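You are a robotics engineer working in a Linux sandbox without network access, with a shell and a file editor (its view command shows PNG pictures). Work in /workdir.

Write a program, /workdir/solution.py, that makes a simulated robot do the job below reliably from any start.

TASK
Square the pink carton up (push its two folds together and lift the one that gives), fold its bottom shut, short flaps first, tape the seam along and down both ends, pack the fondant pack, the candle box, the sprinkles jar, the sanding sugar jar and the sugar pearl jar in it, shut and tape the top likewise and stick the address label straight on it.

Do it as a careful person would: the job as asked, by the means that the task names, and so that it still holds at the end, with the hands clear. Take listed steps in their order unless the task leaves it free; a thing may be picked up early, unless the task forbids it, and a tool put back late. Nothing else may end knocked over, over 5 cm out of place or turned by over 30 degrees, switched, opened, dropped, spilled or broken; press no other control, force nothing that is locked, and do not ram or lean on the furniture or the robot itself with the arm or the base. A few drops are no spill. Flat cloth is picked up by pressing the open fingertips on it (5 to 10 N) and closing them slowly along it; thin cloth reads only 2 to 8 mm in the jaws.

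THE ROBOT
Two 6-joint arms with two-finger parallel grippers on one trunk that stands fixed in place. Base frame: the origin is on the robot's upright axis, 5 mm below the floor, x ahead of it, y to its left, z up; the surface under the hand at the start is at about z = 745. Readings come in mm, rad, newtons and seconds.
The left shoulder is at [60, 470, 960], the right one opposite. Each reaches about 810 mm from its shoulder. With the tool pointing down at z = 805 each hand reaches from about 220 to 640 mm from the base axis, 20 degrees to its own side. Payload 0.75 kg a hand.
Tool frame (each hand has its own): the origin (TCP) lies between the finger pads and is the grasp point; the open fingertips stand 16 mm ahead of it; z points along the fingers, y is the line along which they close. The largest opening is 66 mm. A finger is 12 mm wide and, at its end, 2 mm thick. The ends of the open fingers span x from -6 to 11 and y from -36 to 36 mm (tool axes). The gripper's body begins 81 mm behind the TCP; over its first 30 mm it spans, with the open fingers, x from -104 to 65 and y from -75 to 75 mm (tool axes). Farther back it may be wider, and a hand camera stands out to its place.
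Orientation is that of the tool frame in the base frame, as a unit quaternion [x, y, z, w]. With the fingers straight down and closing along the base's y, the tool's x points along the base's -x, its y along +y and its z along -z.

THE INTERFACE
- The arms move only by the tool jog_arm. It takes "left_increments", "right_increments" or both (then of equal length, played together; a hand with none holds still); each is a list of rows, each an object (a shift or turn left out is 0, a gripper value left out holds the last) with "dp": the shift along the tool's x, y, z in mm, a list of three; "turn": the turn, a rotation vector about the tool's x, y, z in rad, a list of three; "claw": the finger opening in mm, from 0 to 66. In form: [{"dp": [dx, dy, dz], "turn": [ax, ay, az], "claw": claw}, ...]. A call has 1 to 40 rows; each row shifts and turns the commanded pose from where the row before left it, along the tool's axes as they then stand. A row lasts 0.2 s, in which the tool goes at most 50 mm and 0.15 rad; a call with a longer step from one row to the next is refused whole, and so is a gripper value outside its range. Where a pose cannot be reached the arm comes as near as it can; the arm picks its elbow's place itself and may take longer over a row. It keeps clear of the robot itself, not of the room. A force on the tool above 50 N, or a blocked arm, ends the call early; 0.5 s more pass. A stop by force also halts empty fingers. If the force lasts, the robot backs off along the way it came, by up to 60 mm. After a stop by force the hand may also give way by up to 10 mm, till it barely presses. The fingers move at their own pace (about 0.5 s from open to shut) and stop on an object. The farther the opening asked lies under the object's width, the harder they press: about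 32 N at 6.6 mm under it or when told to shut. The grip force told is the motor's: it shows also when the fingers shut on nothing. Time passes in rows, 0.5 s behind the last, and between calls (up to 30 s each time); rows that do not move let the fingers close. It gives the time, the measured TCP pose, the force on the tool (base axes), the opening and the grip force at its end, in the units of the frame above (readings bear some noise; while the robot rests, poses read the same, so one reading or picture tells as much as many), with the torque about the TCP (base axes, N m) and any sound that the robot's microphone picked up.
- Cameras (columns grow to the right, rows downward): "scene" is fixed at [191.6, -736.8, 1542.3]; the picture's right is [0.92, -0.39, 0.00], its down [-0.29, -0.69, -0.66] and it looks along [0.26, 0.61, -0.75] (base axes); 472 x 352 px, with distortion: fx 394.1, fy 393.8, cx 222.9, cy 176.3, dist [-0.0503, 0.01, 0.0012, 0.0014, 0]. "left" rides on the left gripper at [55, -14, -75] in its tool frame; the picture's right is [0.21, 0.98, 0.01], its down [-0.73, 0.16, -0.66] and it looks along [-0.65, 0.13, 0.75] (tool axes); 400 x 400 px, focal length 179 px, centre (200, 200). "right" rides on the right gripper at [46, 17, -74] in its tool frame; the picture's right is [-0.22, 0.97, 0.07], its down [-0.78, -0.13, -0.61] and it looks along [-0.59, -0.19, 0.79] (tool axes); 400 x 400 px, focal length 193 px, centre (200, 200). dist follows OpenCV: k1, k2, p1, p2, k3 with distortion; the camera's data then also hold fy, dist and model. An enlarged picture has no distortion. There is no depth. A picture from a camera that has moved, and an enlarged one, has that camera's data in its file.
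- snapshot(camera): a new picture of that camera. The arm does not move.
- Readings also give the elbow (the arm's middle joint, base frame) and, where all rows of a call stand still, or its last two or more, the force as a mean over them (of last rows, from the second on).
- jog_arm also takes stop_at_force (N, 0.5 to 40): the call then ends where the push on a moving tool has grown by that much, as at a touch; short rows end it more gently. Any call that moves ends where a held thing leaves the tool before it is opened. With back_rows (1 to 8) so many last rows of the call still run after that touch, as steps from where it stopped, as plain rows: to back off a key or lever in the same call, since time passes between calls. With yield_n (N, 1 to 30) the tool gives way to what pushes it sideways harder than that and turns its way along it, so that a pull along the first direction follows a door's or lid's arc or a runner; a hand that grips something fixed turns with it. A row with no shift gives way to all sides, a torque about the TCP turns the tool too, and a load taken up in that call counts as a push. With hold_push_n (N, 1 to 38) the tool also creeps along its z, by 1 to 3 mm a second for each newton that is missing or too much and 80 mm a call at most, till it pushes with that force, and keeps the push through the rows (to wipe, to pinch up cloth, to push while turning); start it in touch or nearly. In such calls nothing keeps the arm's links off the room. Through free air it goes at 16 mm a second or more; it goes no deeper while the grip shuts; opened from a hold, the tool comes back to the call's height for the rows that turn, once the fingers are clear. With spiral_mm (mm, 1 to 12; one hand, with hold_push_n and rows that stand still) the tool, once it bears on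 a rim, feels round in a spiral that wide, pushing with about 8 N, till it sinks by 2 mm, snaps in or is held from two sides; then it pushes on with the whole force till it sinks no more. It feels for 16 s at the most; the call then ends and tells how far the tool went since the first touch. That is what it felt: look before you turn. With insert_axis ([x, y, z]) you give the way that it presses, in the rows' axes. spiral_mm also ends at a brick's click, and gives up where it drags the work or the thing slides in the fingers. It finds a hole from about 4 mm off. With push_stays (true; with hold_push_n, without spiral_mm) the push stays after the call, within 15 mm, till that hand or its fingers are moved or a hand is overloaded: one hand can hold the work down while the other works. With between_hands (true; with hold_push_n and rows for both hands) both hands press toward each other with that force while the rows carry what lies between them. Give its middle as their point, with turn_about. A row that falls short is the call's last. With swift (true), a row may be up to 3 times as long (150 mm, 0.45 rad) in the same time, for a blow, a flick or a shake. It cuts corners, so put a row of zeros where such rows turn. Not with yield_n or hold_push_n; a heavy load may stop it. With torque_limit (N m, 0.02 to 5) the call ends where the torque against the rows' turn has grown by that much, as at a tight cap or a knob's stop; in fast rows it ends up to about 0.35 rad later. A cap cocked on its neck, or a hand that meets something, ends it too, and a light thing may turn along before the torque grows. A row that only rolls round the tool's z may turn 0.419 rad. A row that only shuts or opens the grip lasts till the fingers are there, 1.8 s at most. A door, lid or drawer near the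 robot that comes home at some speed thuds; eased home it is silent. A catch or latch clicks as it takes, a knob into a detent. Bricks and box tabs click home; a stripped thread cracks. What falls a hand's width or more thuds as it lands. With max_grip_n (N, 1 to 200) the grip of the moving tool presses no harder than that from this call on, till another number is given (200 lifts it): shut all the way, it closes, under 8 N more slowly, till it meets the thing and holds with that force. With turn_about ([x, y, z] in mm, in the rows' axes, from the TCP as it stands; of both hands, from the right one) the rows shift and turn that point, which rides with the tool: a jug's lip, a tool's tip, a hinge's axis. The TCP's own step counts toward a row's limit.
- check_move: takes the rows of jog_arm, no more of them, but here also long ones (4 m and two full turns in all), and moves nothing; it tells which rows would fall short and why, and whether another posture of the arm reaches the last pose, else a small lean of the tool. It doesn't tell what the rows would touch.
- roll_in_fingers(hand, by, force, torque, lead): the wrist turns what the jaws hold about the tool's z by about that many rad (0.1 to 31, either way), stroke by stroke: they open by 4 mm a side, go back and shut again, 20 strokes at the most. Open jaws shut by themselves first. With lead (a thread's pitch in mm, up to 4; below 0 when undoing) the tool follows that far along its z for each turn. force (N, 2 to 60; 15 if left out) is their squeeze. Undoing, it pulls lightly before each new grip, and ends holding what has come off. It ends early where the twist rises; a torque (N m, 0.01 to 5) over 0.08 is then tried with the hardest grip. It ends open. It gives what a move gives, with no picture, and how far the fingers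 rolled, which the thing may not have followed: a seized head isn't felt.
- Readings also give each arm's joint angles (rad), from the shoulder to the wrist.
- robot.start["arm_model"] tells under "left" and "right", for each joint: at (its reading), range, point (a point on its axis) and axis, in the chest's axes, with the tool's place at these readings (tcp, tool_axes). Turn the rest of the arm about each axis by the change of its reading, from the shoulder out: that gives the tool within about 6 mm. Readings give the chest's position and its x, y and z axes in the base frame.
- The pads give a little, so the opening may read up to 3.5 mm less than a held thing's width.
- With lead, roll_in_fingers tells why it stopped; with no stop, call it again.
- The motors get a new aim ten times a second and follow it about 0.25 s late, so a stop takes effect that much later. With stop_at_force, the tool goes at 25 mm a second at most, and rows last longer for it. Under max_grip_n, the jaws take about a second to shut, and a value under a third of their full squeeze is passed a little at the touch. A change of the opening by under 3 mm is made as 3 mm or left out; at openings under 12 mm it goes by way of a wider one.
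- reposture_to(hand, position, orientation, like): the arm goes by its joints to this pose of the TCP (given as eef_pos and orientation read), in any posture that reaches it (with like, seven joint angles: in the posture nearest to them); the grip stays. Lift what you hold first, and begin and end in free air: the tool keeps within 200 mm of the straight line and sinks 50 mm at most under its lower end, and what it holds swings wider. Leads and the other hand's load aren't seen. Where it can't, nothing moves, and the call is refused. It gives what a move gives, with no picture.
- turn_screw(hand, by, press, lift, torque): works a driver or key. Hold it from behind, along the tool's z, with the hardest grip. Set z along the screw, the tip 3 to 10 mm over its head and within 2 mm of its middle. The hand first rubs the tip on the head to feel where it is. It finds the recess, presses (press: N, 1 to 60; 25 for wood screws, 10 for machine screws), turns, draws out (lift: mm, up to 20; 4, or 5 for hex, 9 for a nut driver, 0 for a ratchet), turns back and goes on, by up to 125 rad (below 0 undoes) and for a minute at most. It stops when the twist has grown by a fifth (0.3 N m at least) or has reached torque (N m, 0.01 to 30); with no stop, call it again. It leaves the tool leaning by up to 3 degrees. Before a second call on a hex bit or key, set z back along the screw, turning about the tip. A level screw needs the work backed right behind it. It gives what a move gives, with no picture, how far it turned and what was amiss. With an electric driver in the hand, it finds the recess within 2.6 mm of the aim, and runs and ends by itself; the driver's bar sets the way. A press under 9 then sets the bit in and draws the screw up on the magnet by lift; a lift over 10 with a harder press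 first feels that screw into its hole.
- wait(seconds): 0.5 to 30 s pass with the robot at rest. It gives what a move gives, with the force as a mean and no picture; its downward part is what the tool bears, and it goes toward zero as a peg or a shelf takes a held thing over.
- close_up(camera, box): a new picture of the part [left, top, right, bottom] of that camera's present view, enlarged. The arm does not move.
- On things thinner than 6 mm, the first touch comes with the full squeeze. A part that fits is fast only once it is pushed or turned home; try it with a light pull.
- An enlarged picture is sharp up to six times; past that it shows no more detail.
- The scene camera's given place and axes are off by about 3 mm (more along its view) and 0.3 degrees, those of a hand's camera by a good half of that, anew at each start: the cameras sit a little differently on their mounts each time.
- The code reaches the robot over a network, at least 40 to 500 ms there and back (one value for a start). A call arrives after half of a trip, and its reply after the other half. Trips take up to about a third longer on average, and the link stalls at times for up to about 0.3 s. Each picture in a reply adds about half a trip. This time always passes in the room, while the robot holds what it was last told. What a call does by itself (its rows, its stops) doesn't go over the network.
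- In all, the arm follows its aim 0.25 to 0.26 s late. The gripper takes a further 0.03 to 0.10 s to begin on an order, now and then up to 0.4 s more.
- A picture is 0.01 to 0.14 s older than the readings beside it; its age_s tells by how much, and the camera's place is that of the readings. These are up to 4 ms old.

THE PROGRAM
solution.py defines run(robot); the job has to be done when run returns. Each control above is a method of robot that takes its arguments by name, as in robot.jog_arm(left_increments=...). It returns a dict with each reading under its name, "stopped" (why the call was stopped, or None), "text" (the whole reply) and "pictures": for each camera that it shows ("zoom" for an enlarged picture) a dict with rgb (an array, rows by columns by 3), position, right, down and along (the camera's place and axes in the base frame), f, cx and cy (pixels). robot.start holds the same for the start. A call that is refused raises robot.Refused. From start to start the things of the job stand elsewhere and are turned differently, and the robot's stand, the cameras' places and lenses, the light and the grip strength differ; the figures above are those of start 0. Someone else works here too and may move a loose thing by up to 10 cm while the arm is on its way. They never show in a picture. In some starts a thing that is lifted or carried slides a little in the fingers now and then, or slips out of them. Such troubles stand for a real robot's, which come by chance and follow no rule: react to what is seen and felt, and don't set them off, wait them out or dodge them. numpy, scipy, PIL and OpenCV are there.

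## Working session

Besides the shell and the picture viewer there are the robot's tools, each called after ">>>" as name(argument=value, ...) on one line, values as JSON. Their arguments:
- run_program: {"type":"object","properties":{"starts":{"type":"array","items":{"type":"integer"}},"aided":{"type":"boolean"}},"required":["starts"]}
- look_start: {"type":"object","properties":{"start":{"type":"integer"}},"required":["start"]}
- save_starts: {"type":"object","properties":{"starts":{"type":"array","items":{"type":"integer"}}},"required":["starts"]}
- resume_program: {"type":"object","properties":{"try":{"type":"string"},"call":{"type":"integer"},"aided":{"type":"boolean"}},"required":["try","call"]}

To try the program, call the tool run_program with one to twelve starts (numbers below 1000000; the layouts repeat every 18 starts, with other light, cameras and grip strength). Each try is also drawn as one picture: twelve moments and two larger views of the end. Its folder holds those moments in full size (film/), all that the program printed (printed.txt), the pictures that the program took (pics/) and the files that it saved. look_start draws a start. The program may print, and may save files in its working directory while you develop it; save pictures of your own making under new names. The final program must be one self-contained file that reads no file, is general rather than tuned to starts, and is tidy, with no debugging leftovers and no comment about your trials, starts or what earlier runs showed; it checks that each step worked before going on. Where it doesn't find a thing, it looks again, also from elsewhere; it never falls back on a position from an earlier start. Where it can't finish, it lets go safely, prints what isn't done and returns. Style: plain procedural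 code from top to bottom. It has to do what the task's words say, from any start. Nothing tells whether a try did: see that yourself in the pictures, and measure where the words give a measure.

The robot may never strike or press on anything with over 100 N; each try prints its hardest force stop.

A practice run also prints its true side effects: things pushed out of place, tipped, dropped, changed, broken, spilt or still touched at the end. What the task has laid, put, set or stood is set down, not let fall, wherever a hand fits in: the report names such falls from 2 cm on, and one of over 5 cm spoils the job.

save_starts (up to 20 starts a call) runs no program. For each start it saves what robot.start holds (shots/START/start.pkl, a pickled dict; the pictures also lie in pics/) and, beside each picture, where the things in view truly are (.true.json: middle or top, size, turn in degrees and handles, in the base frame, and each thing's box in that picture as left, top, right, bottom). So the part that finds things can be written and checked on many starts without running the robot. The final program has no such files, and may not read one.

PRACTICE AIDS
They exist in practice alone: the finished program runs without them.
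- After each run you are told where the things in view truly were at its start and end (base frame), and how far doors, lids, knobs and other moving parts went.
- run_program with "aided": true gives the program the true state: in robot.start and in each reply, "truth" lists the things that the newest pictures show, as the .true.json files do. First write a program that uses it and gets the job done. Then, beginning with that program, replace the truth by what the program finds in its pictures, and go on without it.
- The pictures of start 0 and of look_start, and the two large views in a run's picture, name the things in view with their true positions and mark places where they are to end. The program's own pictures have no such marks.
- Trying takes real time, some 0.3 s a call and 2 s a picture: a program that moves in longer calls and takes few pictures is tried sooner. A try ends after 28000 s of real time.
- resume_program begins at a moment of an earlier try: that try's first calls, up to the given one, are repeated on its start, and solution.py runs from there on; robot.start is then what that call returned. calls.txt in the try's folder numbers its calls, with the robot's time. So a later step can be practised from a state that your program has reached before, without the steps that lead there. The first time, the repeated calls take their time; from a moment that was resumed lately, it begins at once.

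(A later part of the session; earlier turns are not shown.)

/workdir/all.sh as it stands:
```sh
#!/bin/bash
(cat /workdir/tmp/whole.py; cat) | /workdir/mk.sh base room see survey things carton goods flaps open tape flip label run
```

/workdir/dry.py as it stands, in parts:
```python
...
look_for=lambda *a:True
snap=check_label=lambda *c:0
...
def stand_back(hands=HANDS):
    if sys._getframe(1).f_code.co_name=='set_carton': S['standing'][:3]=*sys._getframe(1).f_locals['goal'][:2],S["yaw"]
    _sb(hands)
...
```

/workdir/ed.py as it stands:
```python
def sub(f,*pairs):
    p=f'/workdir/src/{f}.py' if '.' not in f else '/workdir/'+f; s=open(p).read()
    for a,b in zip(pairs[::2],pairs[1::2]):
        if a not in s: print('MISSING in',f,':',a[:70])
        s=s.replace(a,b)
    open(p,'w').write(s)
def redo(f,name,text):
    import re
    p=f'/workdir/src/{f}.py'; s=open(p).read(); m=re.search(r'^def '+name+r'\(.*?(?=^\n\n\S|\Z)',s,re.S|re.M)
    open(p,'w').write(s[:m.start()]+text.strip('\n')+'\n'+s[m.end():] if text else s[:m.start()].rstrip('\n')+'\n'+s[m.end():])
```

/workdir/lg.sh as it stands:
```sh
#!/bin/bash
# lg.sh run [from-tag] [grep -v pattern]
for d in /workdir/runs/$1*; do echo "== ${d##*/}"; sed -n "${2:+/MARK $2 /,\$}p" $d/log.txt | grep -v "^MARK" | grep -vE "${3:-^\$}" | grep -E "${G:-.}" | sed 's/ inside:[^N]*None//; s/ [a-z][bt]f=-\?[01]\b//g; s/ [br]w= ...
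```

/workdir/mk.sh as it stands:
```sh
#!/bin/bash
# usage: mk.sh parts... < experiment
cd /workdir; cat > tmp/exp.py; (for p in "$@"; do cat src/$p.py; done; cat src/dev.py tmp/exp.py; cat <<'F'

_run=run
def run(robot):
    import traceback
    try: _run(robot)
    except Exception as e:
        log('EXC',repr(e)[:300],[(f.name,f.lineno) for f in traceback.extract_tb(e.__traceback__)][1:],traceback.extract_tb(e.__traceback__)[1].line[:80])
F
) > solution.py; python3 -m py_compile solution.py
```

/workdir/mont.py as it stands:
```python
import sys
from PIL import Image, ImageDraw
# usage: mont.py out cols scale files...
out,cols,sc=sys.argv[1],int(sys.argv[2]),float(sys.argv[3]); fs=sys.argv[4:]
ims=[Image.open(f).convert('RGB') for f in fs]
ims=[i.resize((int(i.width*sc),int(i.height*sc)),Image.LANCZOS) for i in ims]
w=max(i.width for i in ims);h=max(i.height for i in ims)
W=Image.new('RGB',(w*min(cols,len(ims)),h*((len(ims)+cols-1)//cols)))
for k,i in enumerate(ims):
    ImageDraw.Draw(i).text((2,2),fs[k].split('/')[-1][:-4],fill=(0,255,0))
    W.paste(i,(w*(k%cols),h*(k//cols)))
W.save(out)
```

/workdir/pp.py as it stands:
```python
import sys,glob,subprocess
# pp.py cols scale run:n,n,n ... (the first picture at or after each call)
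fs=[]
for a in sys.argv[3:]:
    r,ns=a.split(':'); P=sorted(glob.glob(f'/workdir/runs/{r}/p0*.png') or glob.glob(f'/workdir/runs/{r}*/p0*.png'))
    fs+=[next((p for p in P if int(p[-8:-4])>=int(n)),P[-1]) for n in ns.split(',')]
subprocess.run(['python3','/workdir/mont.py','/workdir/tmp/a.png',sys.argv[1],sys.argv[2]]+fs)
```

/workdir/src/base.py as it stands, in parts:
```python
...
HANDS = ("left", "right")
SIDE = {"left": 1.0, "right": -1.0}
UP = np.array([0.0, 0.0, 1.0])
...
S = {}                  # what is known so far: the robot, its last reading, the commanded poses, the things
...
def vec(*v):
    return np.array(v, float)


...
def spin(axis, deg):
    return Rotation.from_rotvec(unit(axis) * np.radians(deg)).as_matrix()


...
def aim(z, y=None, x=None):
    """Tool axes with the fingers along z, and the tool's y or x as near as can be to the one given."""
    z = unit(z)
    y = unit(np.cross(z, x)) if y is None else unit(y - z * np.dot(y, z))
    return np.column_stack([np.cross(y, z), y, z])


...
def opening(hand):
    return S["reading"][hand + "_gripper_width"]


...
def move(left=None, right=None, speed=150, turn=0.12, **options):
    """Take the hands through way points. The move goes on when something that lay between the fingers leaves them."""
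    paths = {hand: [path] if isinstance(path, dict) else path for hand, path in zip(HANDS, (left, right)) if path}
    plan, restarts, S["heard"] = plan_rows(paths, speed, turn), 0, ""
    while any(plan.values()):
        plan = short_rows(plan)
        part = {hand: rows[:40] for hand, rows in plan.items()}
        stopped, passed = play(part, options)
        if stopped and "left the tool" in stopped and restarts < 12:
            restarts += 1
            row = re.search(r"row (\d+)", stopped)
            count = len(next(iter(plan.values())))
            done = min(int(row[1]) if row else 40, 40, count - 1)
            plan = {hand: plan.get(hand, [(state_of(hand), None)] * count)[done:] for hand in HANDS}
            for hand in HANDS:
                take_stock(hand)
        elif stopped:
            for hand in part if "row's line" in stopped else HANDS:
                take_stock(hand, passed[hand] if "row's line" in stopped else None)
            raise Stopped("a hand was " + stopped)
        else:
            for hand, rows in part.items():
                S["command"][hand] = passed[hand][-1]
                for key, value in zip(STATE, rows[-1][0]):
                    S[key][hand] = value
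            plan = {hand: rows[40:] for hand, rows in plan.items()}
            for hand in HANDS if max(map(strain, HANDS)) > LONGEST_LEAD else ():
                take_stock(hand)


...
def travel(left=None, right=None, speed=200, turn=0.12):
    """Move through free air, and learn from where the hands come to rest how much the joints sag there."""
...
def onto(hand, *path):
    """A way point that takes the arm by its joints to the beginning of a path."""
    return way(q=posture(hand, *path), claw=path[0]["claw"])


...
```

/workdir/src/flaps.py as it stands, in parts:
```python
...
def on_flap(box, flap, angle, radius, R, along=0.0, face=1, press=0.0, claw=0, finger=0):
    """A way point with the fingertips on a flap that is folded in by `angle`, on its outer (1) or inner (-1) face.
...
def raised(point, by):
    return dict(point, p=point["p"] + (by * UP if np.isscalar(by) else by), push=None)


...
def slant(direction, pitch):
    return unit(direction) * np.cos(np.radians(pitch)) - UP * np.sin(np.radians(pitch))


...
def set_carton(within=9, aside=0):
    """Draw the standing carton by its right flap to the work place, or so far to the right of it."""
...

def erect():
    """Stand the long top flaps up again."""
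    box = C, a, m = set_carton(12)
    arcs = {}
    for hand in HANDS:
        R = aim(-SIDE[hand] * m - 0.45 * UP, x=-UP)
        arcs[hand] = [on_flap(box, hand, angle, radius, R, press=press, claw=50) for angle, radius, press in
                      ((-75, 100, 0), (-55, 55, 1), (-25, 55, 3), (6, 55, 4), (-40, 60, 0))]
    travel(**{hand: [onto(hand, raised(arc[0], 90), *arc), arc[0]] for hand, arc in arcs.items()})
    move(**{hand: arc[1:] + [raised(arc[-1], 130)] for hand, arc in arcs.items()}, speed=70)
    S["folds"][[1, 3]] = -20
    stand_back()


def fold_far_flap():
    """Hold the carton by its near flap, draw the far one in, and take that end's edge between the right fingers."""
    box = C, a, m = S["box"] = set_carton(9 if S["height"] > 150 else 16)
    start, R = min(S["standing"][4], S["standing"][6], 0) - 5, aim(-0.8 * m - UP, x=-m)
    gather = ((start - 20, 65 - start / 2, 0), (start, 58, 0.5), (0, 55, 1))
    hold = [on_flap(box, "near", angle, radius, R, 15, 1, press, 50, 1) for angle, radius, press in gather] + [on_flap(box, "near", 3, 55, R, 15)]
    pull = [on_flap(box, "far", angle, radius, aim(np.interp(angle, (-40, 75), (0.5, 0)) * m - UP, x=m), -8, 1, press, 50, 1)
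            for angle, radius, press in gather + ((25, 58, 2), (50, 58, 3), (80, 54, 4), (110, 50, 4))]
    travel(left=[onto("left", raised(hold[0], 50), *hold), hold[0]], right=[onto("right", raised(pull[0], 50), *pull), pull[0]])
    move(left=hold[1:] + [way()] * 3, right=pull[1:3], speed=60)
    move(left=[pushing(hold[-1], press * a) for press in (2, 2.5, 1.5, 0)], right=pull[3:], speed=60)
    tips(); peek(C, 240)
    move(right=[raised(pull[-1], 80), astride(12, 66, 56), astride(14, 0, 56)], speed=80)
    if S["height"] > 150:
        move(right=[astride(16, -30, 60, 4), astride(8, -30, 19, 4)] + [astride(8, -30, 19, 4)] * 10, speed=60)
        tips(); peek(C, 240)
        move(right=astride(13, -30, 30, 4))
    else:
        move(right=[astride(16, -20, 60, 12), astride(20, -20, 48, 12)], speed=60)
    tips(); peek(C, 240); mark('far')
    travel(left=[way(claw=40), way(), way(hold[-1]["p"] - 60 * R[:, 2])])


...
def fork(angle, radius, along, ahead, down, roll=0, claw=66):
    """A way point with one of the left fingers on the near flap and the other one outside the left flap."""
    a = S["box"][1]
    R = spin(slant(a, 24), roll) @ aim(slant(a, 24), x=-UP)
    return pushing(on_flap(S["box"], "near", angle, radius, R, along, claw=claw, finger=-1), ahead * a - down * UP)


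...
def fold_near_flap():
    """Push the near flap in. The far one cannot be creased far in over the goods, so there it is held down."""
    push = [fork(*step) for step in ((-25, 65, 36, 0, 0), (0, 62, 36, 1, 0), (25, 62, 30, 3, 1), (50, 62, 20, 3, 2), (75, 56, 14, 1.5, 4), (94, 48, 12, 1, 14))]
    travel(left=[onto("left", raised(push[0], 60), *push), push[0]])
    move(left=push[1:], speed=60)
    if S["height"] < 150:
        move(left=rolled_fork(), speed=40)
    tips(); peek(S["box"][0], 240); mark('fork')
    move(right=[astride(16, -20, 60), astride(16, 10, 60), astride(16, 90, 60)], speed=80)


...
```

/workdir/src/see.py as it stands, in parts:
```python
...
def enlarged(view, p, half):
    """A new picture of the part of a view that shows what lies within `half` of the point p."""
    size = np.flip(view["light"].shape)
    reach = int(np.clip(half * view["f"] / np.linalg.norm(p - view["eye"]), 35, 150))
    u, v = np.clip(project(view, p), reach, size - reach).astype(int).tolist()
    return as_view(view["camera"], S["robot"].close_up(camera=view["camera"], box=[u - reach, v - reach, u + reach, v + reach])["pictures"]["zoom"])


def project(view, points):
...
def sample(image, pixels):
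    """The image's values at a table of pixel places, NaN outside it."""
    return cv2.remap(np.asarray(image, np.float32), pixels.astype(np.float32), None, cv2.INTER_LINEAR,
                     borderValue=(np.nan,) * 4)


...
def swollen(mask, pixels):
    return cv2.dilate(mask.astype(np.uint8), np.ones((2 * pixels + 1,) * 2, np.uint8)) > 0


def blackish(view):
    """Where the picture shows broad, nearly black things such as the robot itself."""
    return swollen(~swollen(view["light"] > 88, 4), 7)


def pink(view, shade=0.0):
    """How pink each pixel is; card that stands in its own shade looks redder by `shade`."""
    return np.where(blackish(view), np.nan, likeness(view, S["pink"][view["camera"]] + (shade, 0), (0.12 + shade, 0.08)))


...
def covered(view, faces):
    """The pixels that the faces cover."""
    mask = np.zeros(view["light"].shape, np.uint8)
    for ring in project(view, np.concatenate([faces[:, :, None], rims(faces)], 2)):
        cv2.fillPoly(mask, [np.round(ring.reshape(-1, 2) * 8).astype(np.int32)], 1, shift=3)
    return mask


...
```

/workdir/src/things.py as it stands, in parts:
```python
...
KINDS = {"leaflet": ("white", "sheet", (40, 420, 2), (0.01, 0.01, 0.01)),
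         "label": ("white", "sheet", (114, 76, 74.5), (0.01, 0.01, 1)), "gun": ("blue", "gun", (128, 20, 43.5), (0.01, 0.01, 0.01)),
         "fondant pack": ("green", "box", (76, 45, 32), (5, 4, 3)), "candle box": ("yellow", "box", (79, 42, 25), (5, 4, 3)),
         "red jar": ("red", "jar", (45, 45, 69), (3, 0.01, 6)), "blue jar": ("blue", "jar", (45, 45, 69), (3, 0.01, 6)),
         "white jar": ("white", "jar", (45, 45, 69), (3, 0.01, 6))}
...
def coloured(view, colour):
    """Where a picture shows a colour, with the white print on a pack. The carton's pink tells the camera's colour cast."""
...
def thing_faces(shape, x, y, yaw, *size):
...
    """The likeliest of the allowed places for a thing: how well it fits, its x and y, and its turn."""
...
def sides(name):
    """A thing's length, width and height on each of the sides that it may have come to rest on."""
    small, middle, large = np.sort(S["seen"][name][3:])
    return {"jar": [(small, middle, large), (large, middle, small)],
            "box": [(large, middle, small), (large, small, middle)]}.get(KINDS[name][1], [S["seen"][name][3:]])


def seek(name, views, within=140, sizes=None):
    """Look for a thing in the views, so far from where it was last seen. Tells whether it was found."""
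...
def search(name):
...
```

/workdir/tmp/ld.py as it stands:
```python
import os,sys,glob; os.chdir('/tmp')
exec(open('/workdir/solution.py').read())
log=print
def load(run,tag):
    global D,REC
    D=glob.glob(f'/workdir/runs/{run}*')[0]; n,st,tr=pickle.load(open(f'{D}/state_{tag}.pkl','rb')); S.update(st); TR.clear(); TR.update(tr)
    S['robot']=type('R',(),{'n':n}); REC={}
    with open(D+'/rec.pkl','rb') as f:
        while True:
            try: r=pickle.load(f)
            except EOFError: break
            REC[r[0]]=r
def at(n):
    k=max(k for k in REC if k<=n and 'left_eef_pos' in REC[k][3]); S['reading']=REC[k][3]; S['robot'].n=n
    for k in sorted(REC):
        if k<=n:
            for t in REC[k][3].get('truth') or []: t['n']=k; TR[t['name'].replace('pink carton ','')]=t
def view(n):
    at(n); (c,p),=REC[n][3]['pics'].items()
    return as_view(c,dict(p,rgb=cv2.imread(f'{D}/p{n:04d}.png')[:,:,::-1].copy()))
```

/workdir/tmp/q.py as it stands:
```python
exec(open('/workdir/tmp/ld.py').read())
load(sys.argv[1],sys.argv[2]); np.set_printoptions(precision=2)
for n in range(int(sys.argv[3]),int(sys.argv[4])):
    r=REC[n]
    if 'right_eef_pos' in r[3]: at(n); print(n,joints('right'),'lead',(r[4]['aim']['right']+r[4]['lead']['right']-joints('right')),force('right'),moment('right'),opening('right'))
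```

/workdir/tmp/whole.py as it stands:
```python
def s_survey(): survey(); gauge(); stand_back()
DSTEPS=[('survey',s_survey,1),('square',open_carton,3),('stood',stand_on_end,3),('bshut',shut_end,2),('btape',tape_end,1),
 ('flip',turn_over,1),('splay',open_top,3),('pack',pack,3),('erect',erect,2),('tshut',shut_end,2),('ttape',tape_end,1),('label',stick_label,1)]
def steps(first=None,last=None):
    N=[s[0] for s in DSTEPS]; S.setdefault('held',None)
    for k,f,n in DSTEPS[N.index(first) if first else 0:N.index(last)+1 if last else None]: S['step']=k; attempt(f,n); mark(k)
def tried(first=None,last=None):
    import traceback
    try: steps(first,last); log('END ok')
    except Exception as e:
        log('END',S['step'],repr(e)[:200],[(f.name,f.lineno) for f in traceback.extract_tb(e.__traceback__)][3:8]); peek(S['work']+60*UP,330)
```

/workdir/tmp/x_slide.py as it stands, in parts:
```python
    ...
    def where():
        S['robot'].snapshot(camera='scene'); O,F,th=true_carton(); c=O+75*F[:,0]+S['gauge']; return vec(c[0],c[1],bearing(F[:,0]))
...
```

```bash
cd /workdir && W=200 ./lg.sh 131_start3 blue | grep -v "TRUE\|carton" | head -14;  W=200 G="white" ./lg.sh 131_start3 | head -5; cat src/things.py
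```

```text
== 131_start3
[513] seen white jar [599 12 -90] err [66.9 41.7 0 ] sc 0.52 [0.4 0.2] jar 0.66 0.12
[523] seen white jar [635 -106 -90] err [102.7 -76.9 0 ] sc 0.38 [0.3 0.4] jar 0.62 0.31
[525] restate left [0 -31 -35 7 5 -10] [0 -31 -15 -7 -4 5]
[535] seen white jar [532 -30 -90] err [0.2 -0.5 0 ] sc 0.61 [0.2 0.1] jar 0.51 0.06
[535] seen white jar [672 -11 -87] err [140.2 17.9 0 ] sc 0.49 [0.6 0.2] lying jar 0.39 0.14
[545] seen white jar [600 13 -90] err [67.6 42.6 0 ] sc 0.49 [0.4 0.2] jar 0.67 0.13
[555] seen white jar [635 -105 -90] err [103.2 -76 0 ] sc 0.38 [0.3 0.4] jar 0.60 0.30
[566] seen white jar [532 -30 -90] err [0.1 -0.3 0 ] sc 0.61 [0.2 0.1] jar 0.53 0.05
[566] seen white jar [672 -12 -87] err [140.2 17.8 0 ] sc 0.48 [0.6 0.2] lying jar 0.39 0.14
[576] seen white jar [600 14 -90] err [67.7 43.2 0 ] sc 0.48 [0.4 0.3] jar 0.64 0.13
[586] seen white jar [635 -106 -90] err [103.2 -76.5 0 ] sc 0.39 [0.3 0.4] jar 0.60 0.30
[597] seen white jar [532 -30 -90] err [-0.1 -0.3 0 ] sc 0.61 [0.2 0.1] jar 0.50 0.05
[597] seen white jar [672 -11 -87] err [139.5 17.9 0 ] sc 0.48 [0.6 0.2] lying jar 0.39 0.14
== 131_start3
[513] seen white jar [599 12 -90] err [66.9 41.7 0 ] sc 0.52 [0.4 0.2] jar 0.66 0.12
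[523] seen white jar [635 -106 -90] err [102.7 -76.9 0 ] sc 0.38 [0.3 0.4] jar 0.62 0.31
[535] seen white jar [532 -30 -90] err [0.2 -0.5 0 ] sc 0.61 [0.2 0.1] jar 0.51 0.06
[535] seen white jar [672 -11 -87] err [140.2 17.9 0 ] sc 0.49 [0.6 0.2] lying jar 0.39 0.14


# ---------------------------------------------------------------- finding the things on the table

# The colour, shape, usual size and spread of the size of each thing.
KINDS = {"leaflet": ("white", "sheet", (40, 420, 2), (0.01, 0.01, 0.01)),
         "label": ("white", "sheet", (114, 76, 74.5), (0.01, 0.01, 1)), "gun": ("blue", "gun", (128, 20, 43.5), (0.01, 0.01, 0.01)),
         "fondant pack": ("green", "box", (76, 45, 32), (5, 4, 3)), "candle box": ("yellow", "box", (79, 42, 25), (5, 4, 3)),
         "red jar": ("red", "jar", (45, 45, 69), (3, 0.01, 6)), "blue jar": ("blue", "jar", (45, 45, 69), (3, 0.01, 6)),
         "white jar": ("white", "jar", (45, 45, 69), (3, 0.01, 6))}


def closed(mask):
    return cv2.morphologyEx(np.uint8(mask), cv2.MORPH_CLOSE, np.ones((5, 5)))


def hulls(mask):
    filled = mask.copy()
    for patch in cv2.findContours(closed(mask), cv2.RETR_LIST, cv2.CHAIN_APPROX_SIMPLE)[0]:
        cv2.fillConvexPoly(filled, cv2.convexHull(patch), 1)
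    return filled


def coloured(view, colour):
    """Where a picture shows a colour, with the white print on a pack. The carton's pink tells the camera's colour cast."""
    cast = S["pink"][view["camera"]] - (0.32, 0.06)
    red, blue = np.moveaxis(view["tint"] - cast, -1, 0)
    wood = S["wood"][view["camera"]] - cast
    masks = {"red": (red > 0.62) & (blue > -0.3), "blue": blue - red > 0.4, "green": (red < -0.1) & (blue < -0.1),
             "yellow": (np.abs(red - 0.1) < 0.18) & (blue < min(wood[1] - 0.22, -0.6)),
             "white": (np.hypot(red, blue) < 0.12) & (view["light"] > 0.8 * S["bright"][view["camera"]])}
    mask, white = np.uint8(masks[colour] & (view["light"] > 55)), closed(masks["white"])
    if colour in ("green", "yellow"):
        count, labels = cv2.connectedComponents(white)
        within = np.bincount(labels.ravel(), hulls(mask).ravel(), count) / np.bincount(labels.ravel())
        mask = hulls(mask | swollen(white & (within[labels] > 0.2), 2 if view["camera"] in HANDS else 1))
    return np.float32(white if colour == "white" else mask)


def not_table(view):
    """Where a picture shows something else than the table, the carton and the robot."""
    plain = likeness(view, S["wood"][view["camera"]], (0.09, 0.15)) + pink(view, 0.05)
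    return np.float32(closed((plain < 0.3) | (coloured(view, "red") + coloured(view, "blue") > 0)))


def prisms(shape, length, width, height):
    """The parts of a thing that bear its colour: each one's outline from above, its foot and its top."""
    square, circle = vec((1, 1), (-1, 1), (-1, -1), (1, -1)) / 2, 0.51 * np.array([heading(deg)[:2] for deg in range(0, 360, 30)])
    return {"sheet": [(square * (length, width), height - 0.2, height)], "box": [(square * (length, width), 0, height)],
            "jar": [(circle * length, height - 14, height)],
            "lying jar": [(square * (length, width * c), height * (1 - s) / 2, height * (1 + s) / 2) for c, s, _ in map(heading, (15, 45, 75))],
            "gun": [(square * (length, width) + (4, 0), 14.5, height), (circle * 75 + (132, 27), 54, 55)]}[shape]


def thing_faces(shape, x, y, yaw, *size):
    faces = []
    for ring, foot, top in prisms(shape, *size):
        low, high = np.insert(ring, 2, foot, 1), np.insert(ring, 2, top, 1)
        faces += [(low[i - 1], low[i], high[i], high[i - 1]) for i in range(len(ring))]
        faces += [(high[i], high[i + 1], high[-i - 2], high[-i - 1]) for i in range(len(ring) // 2 - 1)]
    return np.array(faces) @ spin(UP, yaw).T + (x, y, S["table"])


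def shape_of(name, size):
    return "lying jar" if "jar" in name and size[0] > size[2] else KINDS[name][1]


def note(name, numbers):
    """Keep a thing's place, turn and size, and the room that it takes. A lying jar's turn points to its lid."""
    shape = shape_of(name, numbers[3:])
    numbers[2] = numbers[2] if shape in ("gun", "lying jar") else wrap(numbers[2], 180)
    numbers[4] = numbers[3] if shape == "jar" else numbers[4]
    S["seen"][name] = numbers
    foot, axes, (length, width, height) = vec(*numbers[:2], S["table"]), spin(UP, numbers[2]), numbers[3:]
    middle, size = {"leaflet": ((50, 0, 130), (10, 420, 297)), "label": ((14, 0, 37.5), (142, 120, 75)),
                    "gun": ((132, 27, 29), (112, 112, 58))}.get(name, ((0, 0, height / 2), (length + 1.5, width + 1.5, height)))
    S["things"][name] = block(foot + axes @ middle, axes @ spin(vec(0, 1, 0), 26 * (name == "leaflet")), size, shape in ("jar", "gun"))
    S["things"][name]["lying"] = shape == "lying jar"
    if name == "gun":
        S["things"]["handle"] = block(foot + 29 * UP, axes, (122, 22, 30))
        S["things"]["roller"] = block(foot + axes @ (195, -25, 29), axes, (105, 45, 58))


def likeliest(name, views, maps, size, allowed):
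    """The likeliest of the allowed places for a thing: how well it fits, its x and y, and its turn."""
    shape = shape_of(name, size)
    grid = plan_grid(S["table"] + (size[2] / 2 if shape == "lying jar" else size[2] - 3))
    plans = np.array([sample(np.where(blackish(view) & (shown == 0) & (name != "label"), np.nan, shown), project(view, grid))
                      for view, shown in zip(views, maps)])
    plan, places = np.float32(np.nansum(plans, 0) / np.maximum(np.isfinite(plans).sum(0) + 0.2, min(len(views) / 2, 2.2))), []
    for yaw in range(-90, {"jar": -89, "gun": 270}.get(shape, 90), 10):
        body = np.zeros((101, 101), np.uint8)
        for ring, _, _ in prisms(shape, *size):
            cv2.fillConvexPoly(body, np.int32(400 + 2 * ring @ spin(UP, yaw)[1::-1, :2].T), 1, shift=3)
        border = swollen(body, 4) & ~swollen(body, 1)
        score = allowed * cv2.filter2D(plan, -1, np.float32(body / body.sum() - border / border.sum()), borderType=cv2.BORDER_CONSTANT)
        places.append((score.max(), *grid.reshape(-1, 3)[score.argmax(), :2], yaw))
    return max(places)


def sides(name):
    """A thing's length, width and height on each of the sides that it may have come to rest on."""
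    small, middle, large = np.sort(S["seen"][name][3:])
    return {"jar": [(small, middle, large), (large, middle, small)],
            "box": [(large, middle, small), (large, small, middle)]}.get(KINDS[name][1], [S["seen"][name][3:]])


def seek(name, views, within=140, sizes=None):
    """Look for a thing in the views, so far from where it was last seen. Tells whether it was found."""
    colour, _, usual, spread = KINDS[name]
    grid, allowed, found = plan_grid(S["table"] + 15), S["top"].copy(), []
    if name in S["seen"]:
        usual, spread = S["seen"][name][3:], (0.01, 0.01, 0.01)
        allowed &= np.linalg.norm(grid[..., :2] - S["seen"][name][:2], axis=2) < within
    if name != "leaflet" and (colour == "white" or sizes):
        allowed &= gaps(grid + 55 * UP, [S["things"]["leaflet"]]) > 25
    if "jar" in name:
        allowed &= gaps(grid, obstacles(name)) > 5
    for size in sizes or [usual]:
        shape = shape_of(name, size)
        maps = [not_table(view) if shape == "lying jar" else coloured(view, colour) for view in views]
        score, *place = likeliest(name, views, maps, size, allowed)

        def scene(numbers):
            faces = thing_faces(shape, *numbers)
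            return [(view, faces) for view in views]

        numbers, doubt, agree = fit(scene, np.r_[place, size], np.r_[8, 8, 0.01 if shape == "jar" else 8, spread], maps, (6, 4, 3, 2))
        inside, around = agreement(views, maps, thing_faces(shape, *numbers))
        seen_log(name, numbers, score, doubt, f'{shape} {inside:.2f} {around:.2f}')
        plain = {"jar": score > 0.42 or name not in S["seen"], "lying jar": inside - around > 0.4}.get(shape, True)
        if plain and score > 0.12 and doubt[:2].max() < 4 + 9 * (name == "leaflet"):
            found.append((inside - around + (shape == "jar"), numbers))
    if found:
        note(name, max(found, key=lambda one: one[0])[1])
        if shape_of(name, S["seen"][name][3:]) == "lying jar":
            find_lid(name, views)
    return bool(found)


def find_lid(name, views):
    """Turn what is noted of a lying jar round if its other end shows clearly more of the lid's colour."""
    thing = S["things"][name]
    ends = thing["centre"] + lattice((0.34, 0.46, 3), (-0.15, 0.15, 3), (0.45, 0, 1)) * vec([(1, 1, 1)], [(-1, 1, 1)]) * thing["size"] @ thing["axes"].T
    lid, foot = np.nanmean(np.hstack([sample(coloured(view, KINDS[name][0]), project(view, ends)) for view in views]), 1)
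    log('lid', lid, foot)
    note(name, S["seen"][name] + (0, 0, 180 * (foot > lid + 0.1), 0, 0, 0))


def look_for(name, hand):
    """Find a thing anew from where the hand is, or else from elsewhere. Tells whether the hand could stay."""
    views = [snap(hand), snap("scene")]
    if seek(name, views):
        if KINDS[name][1] == "box":
            seek(name, [enlarged(views[0], S["things"][name]["centre"], 80)], 40)
        return True
    search(name)
    return False


def search(name):
    """Look all over the table for a thing that has been moved or has fallen."""
    travel(**{hand: aloft(hand, *aimed(hand), 250) for hand in HANDS})
    for hand in ("right",) if name == "gun" else HANDS:
        views = []
        for x, y in ((300, 330), (420, 200), (260, 40), (380, 60)):
            place = vec(x, SIDE[hand] * y - 170 * (hand == "right"), S["table"])
            travel(**{hand: onto(hand, looking(place + 330 * UP, place + (100, 0, 0), 0))})
            views.append(snap(hand))
        stand_back([hand])
        if seek(name, views + [snap("scene")], 2000, sides(name)):
            return
    raise Failed(f"the {name} is not to be seen")


def find_table(views):
    """Note the table's tint, and which points of the plan lie on the table."""
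    grid, plans = plan_grid(S["table"]), []
    S["wood"], S["bright"] = {}, {}
    for camera in S["pink"]:
        own = [view for view in views if view["camera"] == camera]
        seen = np.vstack([sample(np.dstack([view["tint"], view["light"], pink(view)]), project(view, grid[45:110:2, 60:270:2])) for view in own])
        S["wood"][camera], S["bright"][camera] = np.median(seen[seen[..., 3] < 0.3][:, :2], 0), np.median(seen[seen[..., 3] > 0.7][:, 2])
        plans += [sample(pink(view) + likeness(view, S["wood"][camera], (0.07, 0.12)), project(view, grid)) for view in own]
    bare = np.nansum(plans, 0) / (np.isfinite(plans).sum(0) + 0.5) > 0.45
    count, labels, stats, _ = cv2.connectedComponentsWithStats(swollen(~swollen(~bare, 3), 3).astype(np.uint8))
    top = np.zeros(bare.shape, np.uint8)
    cv2.fillConvexPoly(top, cv2.convexHull(cv2.findNonZero(np.uint8(labels == 1 + stats[1:, 4].argmax()))), 1)
    S["top"] = top > 0
    S["edge"] = grid[S["top"] & (np.abs(grid[..., 1] - WORK_Y) < 30)][:, 0].min()


def on_table(points):
    """How far the points lie inside the table's edge."""
    inside = 4 * cv2.distanceTransform(np.uint8(S["top"]), cv2.DIST_L2, 5)
    return np.nan_to_num(sample(inside, (points[None, :, 1::-1] - plan_grid(0)[0, 0, 1::-1]) / 4)[0])


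def survey():
    views, S["flat"] = calibrate(look_round())
    for hand in HANDS:
        S["aim"][hand] = S["aim"][hand] + S["offset"][hand]
        S["command"][hand] = S["command"][hand][0] + S["base"][hand], S["command"][hand][1]
    find_table(views)
    S.update({"seen": {}, "things": {}, "carton blocks": []})
    for name in KINDS:
        if not seek(name, views):
            raise Failed(f"the {name} is not to be seen")
    choose_work_place(175)
```

```bash
cd /workdir && python3 pp.py 4 0.8 131_start3:512,513,522 131_start16:186,190,213 && python3 mont.py tmp/a.png 1 1 tmp/a.png; ls runs/131_start16/film; python3 tmp/q.py 131_start16 bshut 182 190; cat src/see.py | sed -n 1,200p
```

```text
00_0s.png
01_40s.png
02_75s.png
03_100s.png
04_134s.png
05_165s.png
06_223s.png
07_282s.png
08_337s.png
09_401s.png
10_440s.png
11_469s.png
182 [-0.38  0.69  1.38  0.18  1.38  0.47] lead [-0.   -0.08 -0.06  0.    0.12  0.04] [ 1.5 -1.5  2.1] [ 0.05  0.07 -0.11] 44.5
183 [-0.37  0.78  1.4   0.19  1.27  0.45] lead [ 0.   -0.1  -0.01 -0.01  0.1   0.02] [ 1.1 -1.2  4.1] [ 0.15  0.02 -0.13] 21.8
184 [-0.75  0.59  1.73  1.84  1.6  -0.07] lead [ 0.38  0.18 -0.33 -1.65 -0.33  0.51] [  1.4  -2.4 -11.1] [0.19 0.   0.18] 21.8
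185 [0.06 0.94 0.81 1.9  1.57 1.53] lead [-0.8  -0.4   0.91 -0.04  0.03 -1.6 ] [-22.2  -0.6  -3.6] [-0.14 -0.05  0.03] 21.8
187 [0.22 1.02 0.74 2.   1.44 1.42] lead [-0.17 -0.1   0.04 -0.07  0.14  0.12] [2.6 1.1 0. ] [ 0.06  0.04 -0.03] 0.0
188 [0.22 1.03 0.73 2.   1.44 1.42] lead [ 0.   -0.    0.01 -0.   -0.   -0.  ] [ 1.2  0.6 -3.9] [-0.11  0.02 -0.07] 0.0
189 [0.27 1.03 0.69 2.   1.38 1.44] lead [-0.05 -0.02  0.04  0.01  0.06 -0.02] [-18.3  -6.5   1. ] [ 0.08 -0.08  0.04] 0.0


# ---------------------------------------------------------------- pictures

def with_tints(view):
    """Add each pixel's brightness and its tint: red and blue against green, which shade hardly changes."""
    smooth = cv2.GaussianBlur(view["rgb"].astype(np.float32), (0, 0), 0.7)
    level = np.log(smooth + 4)
    return dict(view, smooth=smooth, tint=level[..., ::2] - level[..., 1:2], light=smooth.max(2))


def as_view(camera, picture):
    """A picture with its camera's place; a hand's camera is noted by its place on the hand and the arm's joints."""
    view = dict(camera=camera, rgb=picture["rgb"], f=picture["f"], fy=picture.get("fy", picture["f"]),
                cx=picture["cx"] - 0.5, cy=picture["cy"] - 0.5, dist=picture.get("dist"))
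    p, R = np.array(picture["position"], float), np.column_stack([picture[key] for key in ("right", "down", "along")])
    if camera in HANDS:
        tcp, axes = read_pose(camera)
        p, R, view["q"] = axes.T @ (p + S["base"][camera] - tcp), axes.T @ R, joints(camera) - S["offset"][camera]
    return placed(with_tints(dict(view, mount=(p, R))))


def placed(view):
    """The view with its camera put where the calibration says that it is."""
    camera = view["camera"]
    p, R = view["mount"][0] + S["mount"][camera][:3], rotmat(S["mount"][camera][3:]) @ view["mount"][1]
    if camera in HANDS:
        tcp, axes = arm_points(camera, view["q"] + S["offset"][camera])[2:]
        p, R = tcp + axes @ p, axes @ R
    return dict(view, eye=p, axes=R)


def snap(camera):
    return as_view(camera, S["robot"].snapshot(camera=camera)["pictures"][camera])


def enlarged(view, p, half):
    """A new picture of the part of a view that shows what lies within `half` of the point p."""
    size = np.flip(view["light"].shape)
    reach = int(np.clip(half * view["f"] / np.linalg.norm(p - view["eye"]), 35, 150))
    u, v = np.clip(project(view, p), reach, size - reach).astype(int).tolist()
    return as_view(view["camera"], S["robot"].close_up(camera=view["camera"], box=[u - reach, v - reach, u + reach, v + reach])["pictures"]["zoom"])


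def project(view, points):
    d = (points - view["eye"]) @ view["axes"]
    x, y = np.moveaxis(np.clip(d[..., :2] / np.maximum(d[..., 2:], 1), -20, 20), -1, 0)
    if view["dist"] is not None:
        k1, k2, p1, p2, k3 = view["dist"]
        r = np.minimum(x * x + y * y, 1.5)
        gain = 1 + r * (k1 + r * (k2 + r * k3))
        x, y = x * gain + 2 * p1 * x * y + p2 * (r + 2 * x * x), y * gain + p1 * (r + 2 * y * y) + 2 * p2 * x * y
    return np.stack([view["cx"] + view["f"] * x, view["cy"] + view["fy"] * y], -1)


def sample(image, pixels):
    """The image's values at a table of pixel places, NaN outside it."""
    return cv2.remap(np.asarray(image, np.float32), pixels.astype(np.float32), None, cv2.INTER_LINEAR,
                     borderValue=(np.nan,) * 4)


def looking(p, target, roll):
    """A way point from which a hand's camera sees the target in the part of its picture that the fingers leave free."""
    line = target - p
    return way(p, aim(line, x=spin(line, roll) @ vec(-1, 0, -1)) @ spin(vec(0, 1, 0), 18), 66)


def likeness(view, tint, spread):
    """For each pixel, how like its tint is to the one given: from 0 to 1."""
    return np.exp(-0.5 * (((view["tint"] - tint) / spread) ** 2).sum(2)).astype(np.float32)


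def swollen(mask, pixels):
    return cv2.dilate(mask.astype(np.uint8), np.ones((2 * pixels + 1,) * 2, np.uint8)) > 0


def blackish(view):
    """Where the picture shows broad, nearly black things such as the robot itself."""
    return swollen(~swollen(view["light"] > 88, 4), 7)


def pink(view, shade=0.0):
    """How pink each pixel is; card that stands in its own shade looks redder by `shade`."""
    return np.where(blackish(view), np.nan, likeness(view, S["pink"][view["camera"]] + (shade, 0), (0.12 + shade, 0.08)))


# ---------------------------------------------------------------- fitting shapes to pictures

def rims(faces):
    """Points along the edges of four-cornered faces."""
    t = np.linspace(0.06, 0.94, 8)[:, None]
    return faces[:, :, None] * (1 - t) + np.roll(faces, -1, 1)[:, :, None] * t


def covered(view, faces):
    """The pixels that the faces cover."""
    mask = np.zeros(view["light"].shape, np.uint8)
    for ring in project(view, np.concatenate([faces[:, :, None], rims(faces)], 2)):
        cv2.fillPoly(mask, [np.round(ring.reshape(-1, 2) * 8).astype(np.int32)], 1, shift=3)
    return mask


def agreement(views, maps, faces):
    """How much the maps show inside the faces' outline, and how much just outside it."""
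    inside, around = [[0]], [[0]]
    for view, shown in zip(views, maps):
        mask, slack = covered(view, faces) > 0, 2 + int(2 * view["f"] / np.linalg.norm(rims(faces) - view["eye"], axis=-1).min())
        inside.append(shown[mask])
        around.append(shown[swollen(mask, slack + 4) & ~swollen(mask, slack)].round())
    return np.nanmean(np.concatenate(inside)), np.nanmean(np.concatenate(around))


def outline(view, faces, shown, reach):
    """Seek the faces' outline in the map `shown`, up to `reach` pixels from where it is expected.

    Gives which of the points along the edges were found, where, and the outline's normals there."""
    pixels = project(view, rims(faces))
    along = np.gradient(pixels, axis=2)
    normal = along[..., ::-1] * (1, -1) / np.maximum(np.linalg.norm(along, axis=-1, keepdims=True), 1e-6)
    inward = project(view, 0.95 * rims(faces) + 0.05 * faces.mean(1)[:, None, None]) - pixels
    normal = (normal * np.where((normal * inward).sum(-1, keepdims=True) > 0, -1, 1)).reshape(-1, 1, 2)
    pixels = pixels.reshape(-1, 1, 2)
    free = sample(covered(view, faces), pixels + normal * vec(2.5, 4)[:, None]).sum(1) < 0.3
    side = int(4 + reach * 0.6)
    steps = 0.5 * np.arange(-2 * reach - side, 2 * reach + side + 1)
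    profile = sample(shown, pixels + normal * steps[:, None])
    means = np.lib.stride_tricks.sliding_window_view(profile, side, 1).mean(2)
    drop = np.nan_to_num(means[:, :-side - 1] - means[:, side + 1:])
    best = (drop * (1 - 0.3 * (steps[side:-side] / reach) ** 2)).argmax(1)
    found = np.flatnonzero(free & (drop[np.arange(len(best)), best] > 0.5))
    if not len(found):
        return found, np.zeros((0, 2)), np.zeros((0, 2))
    at, normal = pixels[found] + normal[found] * steps[side + best[found], None, None], normal[found]
    for _ in range(2):
        colours = np.nan_to_num(sample(view["smooth"], at + normal * np.linspace(-3, 3, 13)[:, None])) + 1
        inside, outside = colours[:, :2].mean(1), colours[:, -2:].mean(1)
        own = inside - outside * ((inside * outside).sum(1) / (outside * outside).sum(1))[:, None]
        share = np.einsum("nkc,nc->nk", colours[:, 2:-2], own) / ((own * own).sum(1, keepdims=True) + 1)
        at = at + normal * 0.5 * (np.clip(share, 0, 1) - 0.5).sum(1)[:, None, None]
    return found, at[:, 0], normal[:, 0]


def fit(scene, x, spread, maps, reaches):
    """Adjust the numbers x till the outlines of scene(x), a list of views and faces, lie on those in the maps.

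    `spread` tells how far each number may be off at first. Gives the numbers, how far they may still be off, and for
    each view how many points agree."""
    first, spread = np.array(x, float), np.array(spread, float)
    change = np.zeros(len(first))
    for reach in reaches:
        edges = [outline(view, faces, shown, reach) for (view, faces), shown in zip(scene(first + spread * change), maps)]

        def misses(trial):
            return [((project(view, rims(faces).reshape(-1, 3)[found]) - at) * normal).sum(1)
                    for (view, faces), (found, at, normal) in zip(scene(first + spread * trial), edges)]

        miss, step = np.concatenate(misses(change)), np.zeros(len(first))
        J = np.column_stack([(np.concatenate(misses(change + nudge)) - miss) / 1e-3 for nudge in 1e-3 * np.eye(len(first))])
        for scale in reach * vec(1, 0.5, 0.3, 0.25, 0.25):
            weight = 1 / (scale ** 2 + (miss + J @ step) ** 2) / 3
            certainty = J.T @ (weight[:, None] * J) + np.eye(len(first))
            step = -np.linalg.solve(certainty, J.T @ (weight * miss) + change)
        change += step
    S["edges"] = edges, misses(change)
    return (first + spread * change, spread * np.sqrt(np.diag(np.linalg.inv(certainty))),
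            np.array([(np.abs(miss) < 1.5).sum() for miss in misses(change)]))
```

View /workdir/tmp/a.png

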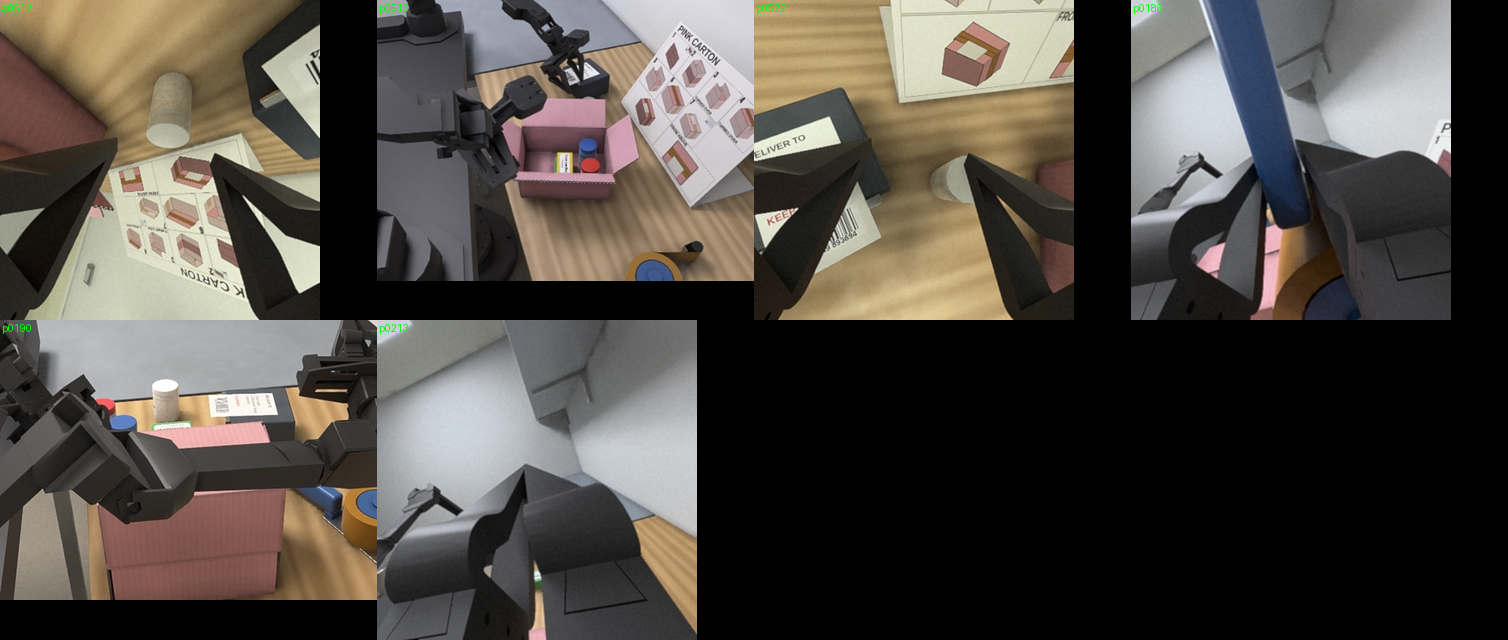

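```bash
cd /workdir && cat tmp/ld.py; cat > tmp/e.py <<'E'
from ed import *
sub('things','''    plans = np.array([sample(np.where(blackish(view) & (shown == 0) & (name != "label"), np.nan, shown), project(view, grid))
                      for view, shown in zip(views, maps)])
''','''    hidden = [(blackish(view) | (pink(view) > 0.5) & ("height" in S)) & (name != "label") for view in views]
    plans = np.array([sample(np.where(behind & (shown == 0), np.nan, shown), project(view, grid)) for view, shown, behind in zip(views, maps, hidden)])
''','''        score, *place = likeliest(''','''        if name == "white jar" or shape == "lying jar":
            maps = [np.where(papers(view) & (shown > 0), np.nan, shown) for view, shown in zip(views, maps)]
        score, *place = likeliest(''','''def prisms(''','''def papers(view):
    """Where a picture shows the leaflet and the label, unless something stands before them."""
    leaflet = S["things"]["leaflet"]
    face = leaflet["centre"] + vec((0, 1, 1), (0, -1, 1), (0, -1, -1), (0, 1, -1)) * (leaflet["size"] / 2 + 8) @ leaflet["axes"].T
    return swollen(covered(view, np.vstack([[face], thing_faces("sheet", *S["seen"]["label"])])), 2)


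def prisms(''')
E
PYTHONPATH=. python3 tmp/e.py; echo "def run(robot): dev_begin(robot); tried()" | ./all.sh
cat > tmp/t.py <<'E'
exec(open('/workdir/tmp/ld.py').read())
load('131_start3','blue'); log=print
s0=copy.deepcopy((S['seen'],S['things'])); ims=[]
for ns,k in (((512,513),{}),((522,523),{}),([n for n in range(526,536) if REC[n][3]['pics']],dict(within=2000,sizes=sides('white jar')))):
    S['seen'],S['things']=copy.deepcopy(s0)
    vs=[view(n) for n in ns]; print(seek('white jar',vs,**k))
    for v in vs[:4]:
        im=v['rgb'].copy(); im[coloured(v,'white')>0,1]=0; im[papers(v),2]=0; ims.append(cv2.resize(im,(300,300)))
cv2.imwrite('/workdir/tmp/a.png',np.vstack([np.hstack(ims[:4]),np.hstack(ims[4:8])])[:,:,::-1])
E
python3 -W ignore tmp/t.py
```

```text
import os,sys,glob; os.chdir('/tmp')
exec(open('/workdir/solution.py').read())
log=print
def load(run,tag):
    global D,REC
    D=glob.glob(f'/workdir/runs/{run}*')[0]; n,st,tr=pickle.load(open(f'{D}/state_{tag}.pkl','rb')); S.update(st); TR.clear(); TR.update(tr)
    S['robot']=type('R',(),{'n':n}); REC={}
    with open(D+'/rec.pkl','rb') as f:
        while True:
            try: r=pickle.load(f)
            except EOFError: break
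            REC[r[0]]=r
def at(n):
    k=max(k for k in REC if k<=n and 'left_eef_pos' in REC[k][3]); S['reading']=REC[k][3]; S['robot'].n=n
    for k in sorted(REC):
        if k<=n:
            for t in REC[k][3].get('truth') or []: t['n']=k; TR[t['name'].replace('pink carton ','')]=t
def view(n):
    at(n); (c,p),=REC[n][3]['pics'].items()
    return as_view(c,dict(p,rgb=cv2.imread(f'{D}/p{n:04d}.png')[:,:,::-1].copy()))
[513] seen white jar [531. -28. -90.] err [-1.4  1.4  0. ] sc 0.57 [0.3 0.2] jar 0.42 0.00
True
[523] seen white jar [632.  22. -90.] err [99.8 51.4  0. ] sc 0.00 [8. 8.] jar 0.00 0.00
False
[535] seen white jar [532. -30. -90.] err [ 0.2 -0.5  0. ] sc 0.76 [0.2 0.1] jar 0.51 0.06
[535] seen white jar [554. -35.  -4.] err [22.1 -5.8  0. ] sc 0.52 [0.4 0.3] lying jar 0.31 0.03
True
```

View /workdir/tmp/a.png

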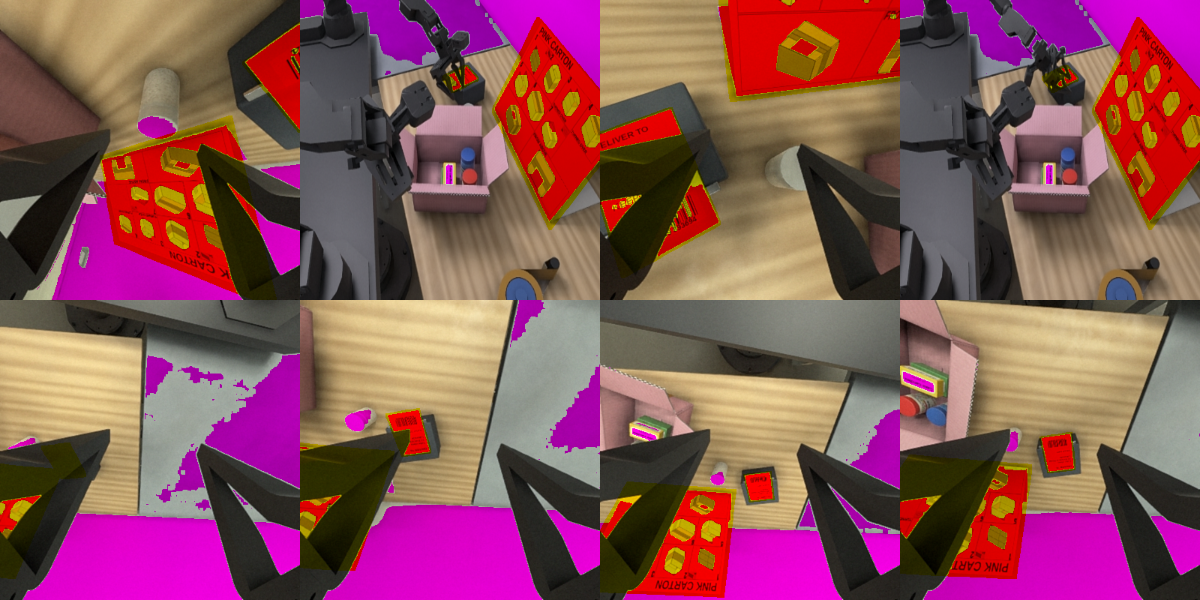

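```bash
cd /workdir && cat > tmp/e.py <<'E'
from ed import *
redo('things','look_for','''def look_for(name, hand):
    """Find a thing anew from where the hand is, or else from elsewhere. Tells whether the hand could stay."""
    views, just_found = [snap(hand), snap("scene")], S.pop("found", None) == name
    if seek(name, views):
        if KINDS[name][1] == "box":
            seek(name, [enlarged(views[0], S["things"][name]["centre"], 80)], 40)
        return True
    if not just_found:
        search(name)
    return just_found
''')
sub('things','''2000, sides(name)):
            return
''','''2000, sides(name)):
            S["found"] = name
            return
''')
redo('flaps','erect','''def erect():
    """Set the carton in its place, and stand the long flaps up if they lean outward."""
    for beyond in (10, 22, 34, None):
        box = C, a, m = set_carton(9 if S["height"] > 150 else 14)
        if beyond is None or (S["standing"][[5, 7]] > (-13, -24)).all():
            return box
        arcs = {hand: [on_flap(box, hand, angle, radius, aim(-SIDE[hand] * m - 0.45 * UP, x=-UP), press=press, claw=50) for angle, radius, press in
                       ((-75, 100, 0), (-55, 55, 1), (-25, 55, 3), (beyond, 55, 4), (-40, 60, 0))] for hand in HANDS}
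        travel(**{hand: [onto(hand, raised(arc[0], 90), *arc), arc[0]] for hand, arc in arcs.items()})
        move(**{hand: arc[1:] + [raised(arc[-1], 130)] for hand, arc in arcs.items()}, speed=70)
        S["folds"][[1, 3]] = -12
        stand_back()
''')
sub('flaps','S["box"] = set_carton(9 if S["height"] > 150 else 16)','S["box"] = erect()',
'''    a = S["box"][1]
    R = spin(slant(a, 24), roll) @ aim(slant(a, 24), x=-UP)
''','''    C, a, _ = S["box"]
    line = slant(a, np.interp(C[0] + S["height"], (450, 490), (34, 24)))      # steeper where the arms' platform is near
    R = spin(line, roll) @ aim(line, x=-UP)
''','''    push = [fork(*step) for step in ((-25, 65, 36, 0, 0), (0, 62, 36, 1, 0), (25, 62, 30, 3, 1), (50, 62, 20, 3, 2), (75, 56, 14, 1.5, 4), (94, 48, 12, 1, 14))]
''','''    aside = np.clip(38 - S["standing"][5], 30, 54)
    push = [fork(*step) for step in ((-25, 65, aside, 0, 0), (0, 62, aside, 1, 0), (25, 62, aside - 8, 3, 1),
                                     (50, 62, aside / 2, 3, 2), (75, 56, 14, 1.5, 4), (94, 48, 12, 1, 14))]
''')
sub('tmp/whole.py',"('erect',erect,2),","")
sub('base','''        if stopped and "left the tool" in stopped and restarts < 12:
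''','''        if S["held"] and S["held"][0] == "gun" and opening("right") < 8:
            stopped = "left without the tape gun"
        if stopped and "left the tool" in stopped and restarts < 12:
''')
E
PYTHONPATH=. python3 tmp/e.py; echo "def run(robot): dev_begin(robot); tried()" | ./all.sh; V=platform python3 -W ignore dry.py 10 | grep -v "shift\|slide" | awk '/^HIT/||c[$1]++<3'
```

```text
    swing 73.25626842918176 [  0. 150. -90.]
tshut:fold_near_flap l platform -1 [-67.  59. 108.] [ 90. -17.  96.]
tshut:fold_near_flap l platform -2 [-68.  61. 107.] [ 90. -17.  96.]
tshut:fold_near_flap l platform -2 [-66.  66. 109.] [ 90. -17.  96.]
tshut:fold_right_flap l platform 0 [-63.  71. 112.] [-73. -56. 116.]
tshut:fold_right_flap l platform -2 [-66.  66. 109.] [-73. -56. 116.]
tshut:fold_right_flap l platform -2 [-68.  61. 107.] [-73. -56. 116.]
ttape:hold_seam l platform -3 [-111.   37.   95.] [ 10.   2. 122.]
ttape:hold_seam l platform -3 [-111.   37.   95.] [ 10.   2. 122.]
ttape:hold_seam l platform -3 [-111.   37.   95.] [ 10.   2. 122.]
    swing 73.25626842918176 [  0. 150. -90.]
ttape:roll l platform -3 [-111.   37.   95.] [192. -30. 258.]
ttape:roll l platform -3 [-111.   37.   95.] [188. -29. 258.]
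ttape:roll l platform -3 [-111.   37.   95.] [183. -28. 257.]
ttape:roll_tape l platform -3 [-111.   37.   95.] [181. -27. 292.]
ttape:roll_tape l platform -3 [-111.   37.   95.] [180. -27. 299.]
ttape:roll_tape l platform -3 [-111.   37.   95.] [179. -27. 306.]
ttape:lift_left_hand l platform -3 [-111.   37.   95.] [ 72.  -7. 309.]
ttape:lift_left_hand l platform -2 [-123.   39.  108.] [ 72.  -7. 309.]
    label 30.0 30.0
    label 30.0 0
label:stick_label l platform -3 [-66.  20. 122.] [ 34. -11. 121.]
label:stick_label l platform -3 [-72.  21. 123.] [ 34. -11. 121.]
label:stick_label l platform -8 [-79.  22. 124.] [ 34. -11. 121.]
10 WORK [ 355. -165.  744.] -10.5
HIT btape:hold_seam l carton | 10 0
HIT splay:splay l q5 | 10 -1
HIT tshut:fold_near_flap l platform | 10 -2
HIT tshut:fold_right_flap l platform | 10 -7
HIT ttape:hold_seam l carton | 10 0
HIT ttape:hold_seam l platform | 10 -3
HIT ttape:roll l platform | 10 -3
HIT ttape:roll r platform | 10 -1
HIT ttape:roll_tape l platform | 10 -3
HIT ttape:lift_left_hand l platform | 10 -3
HIT label:stick_label l platform | 10 -8
```

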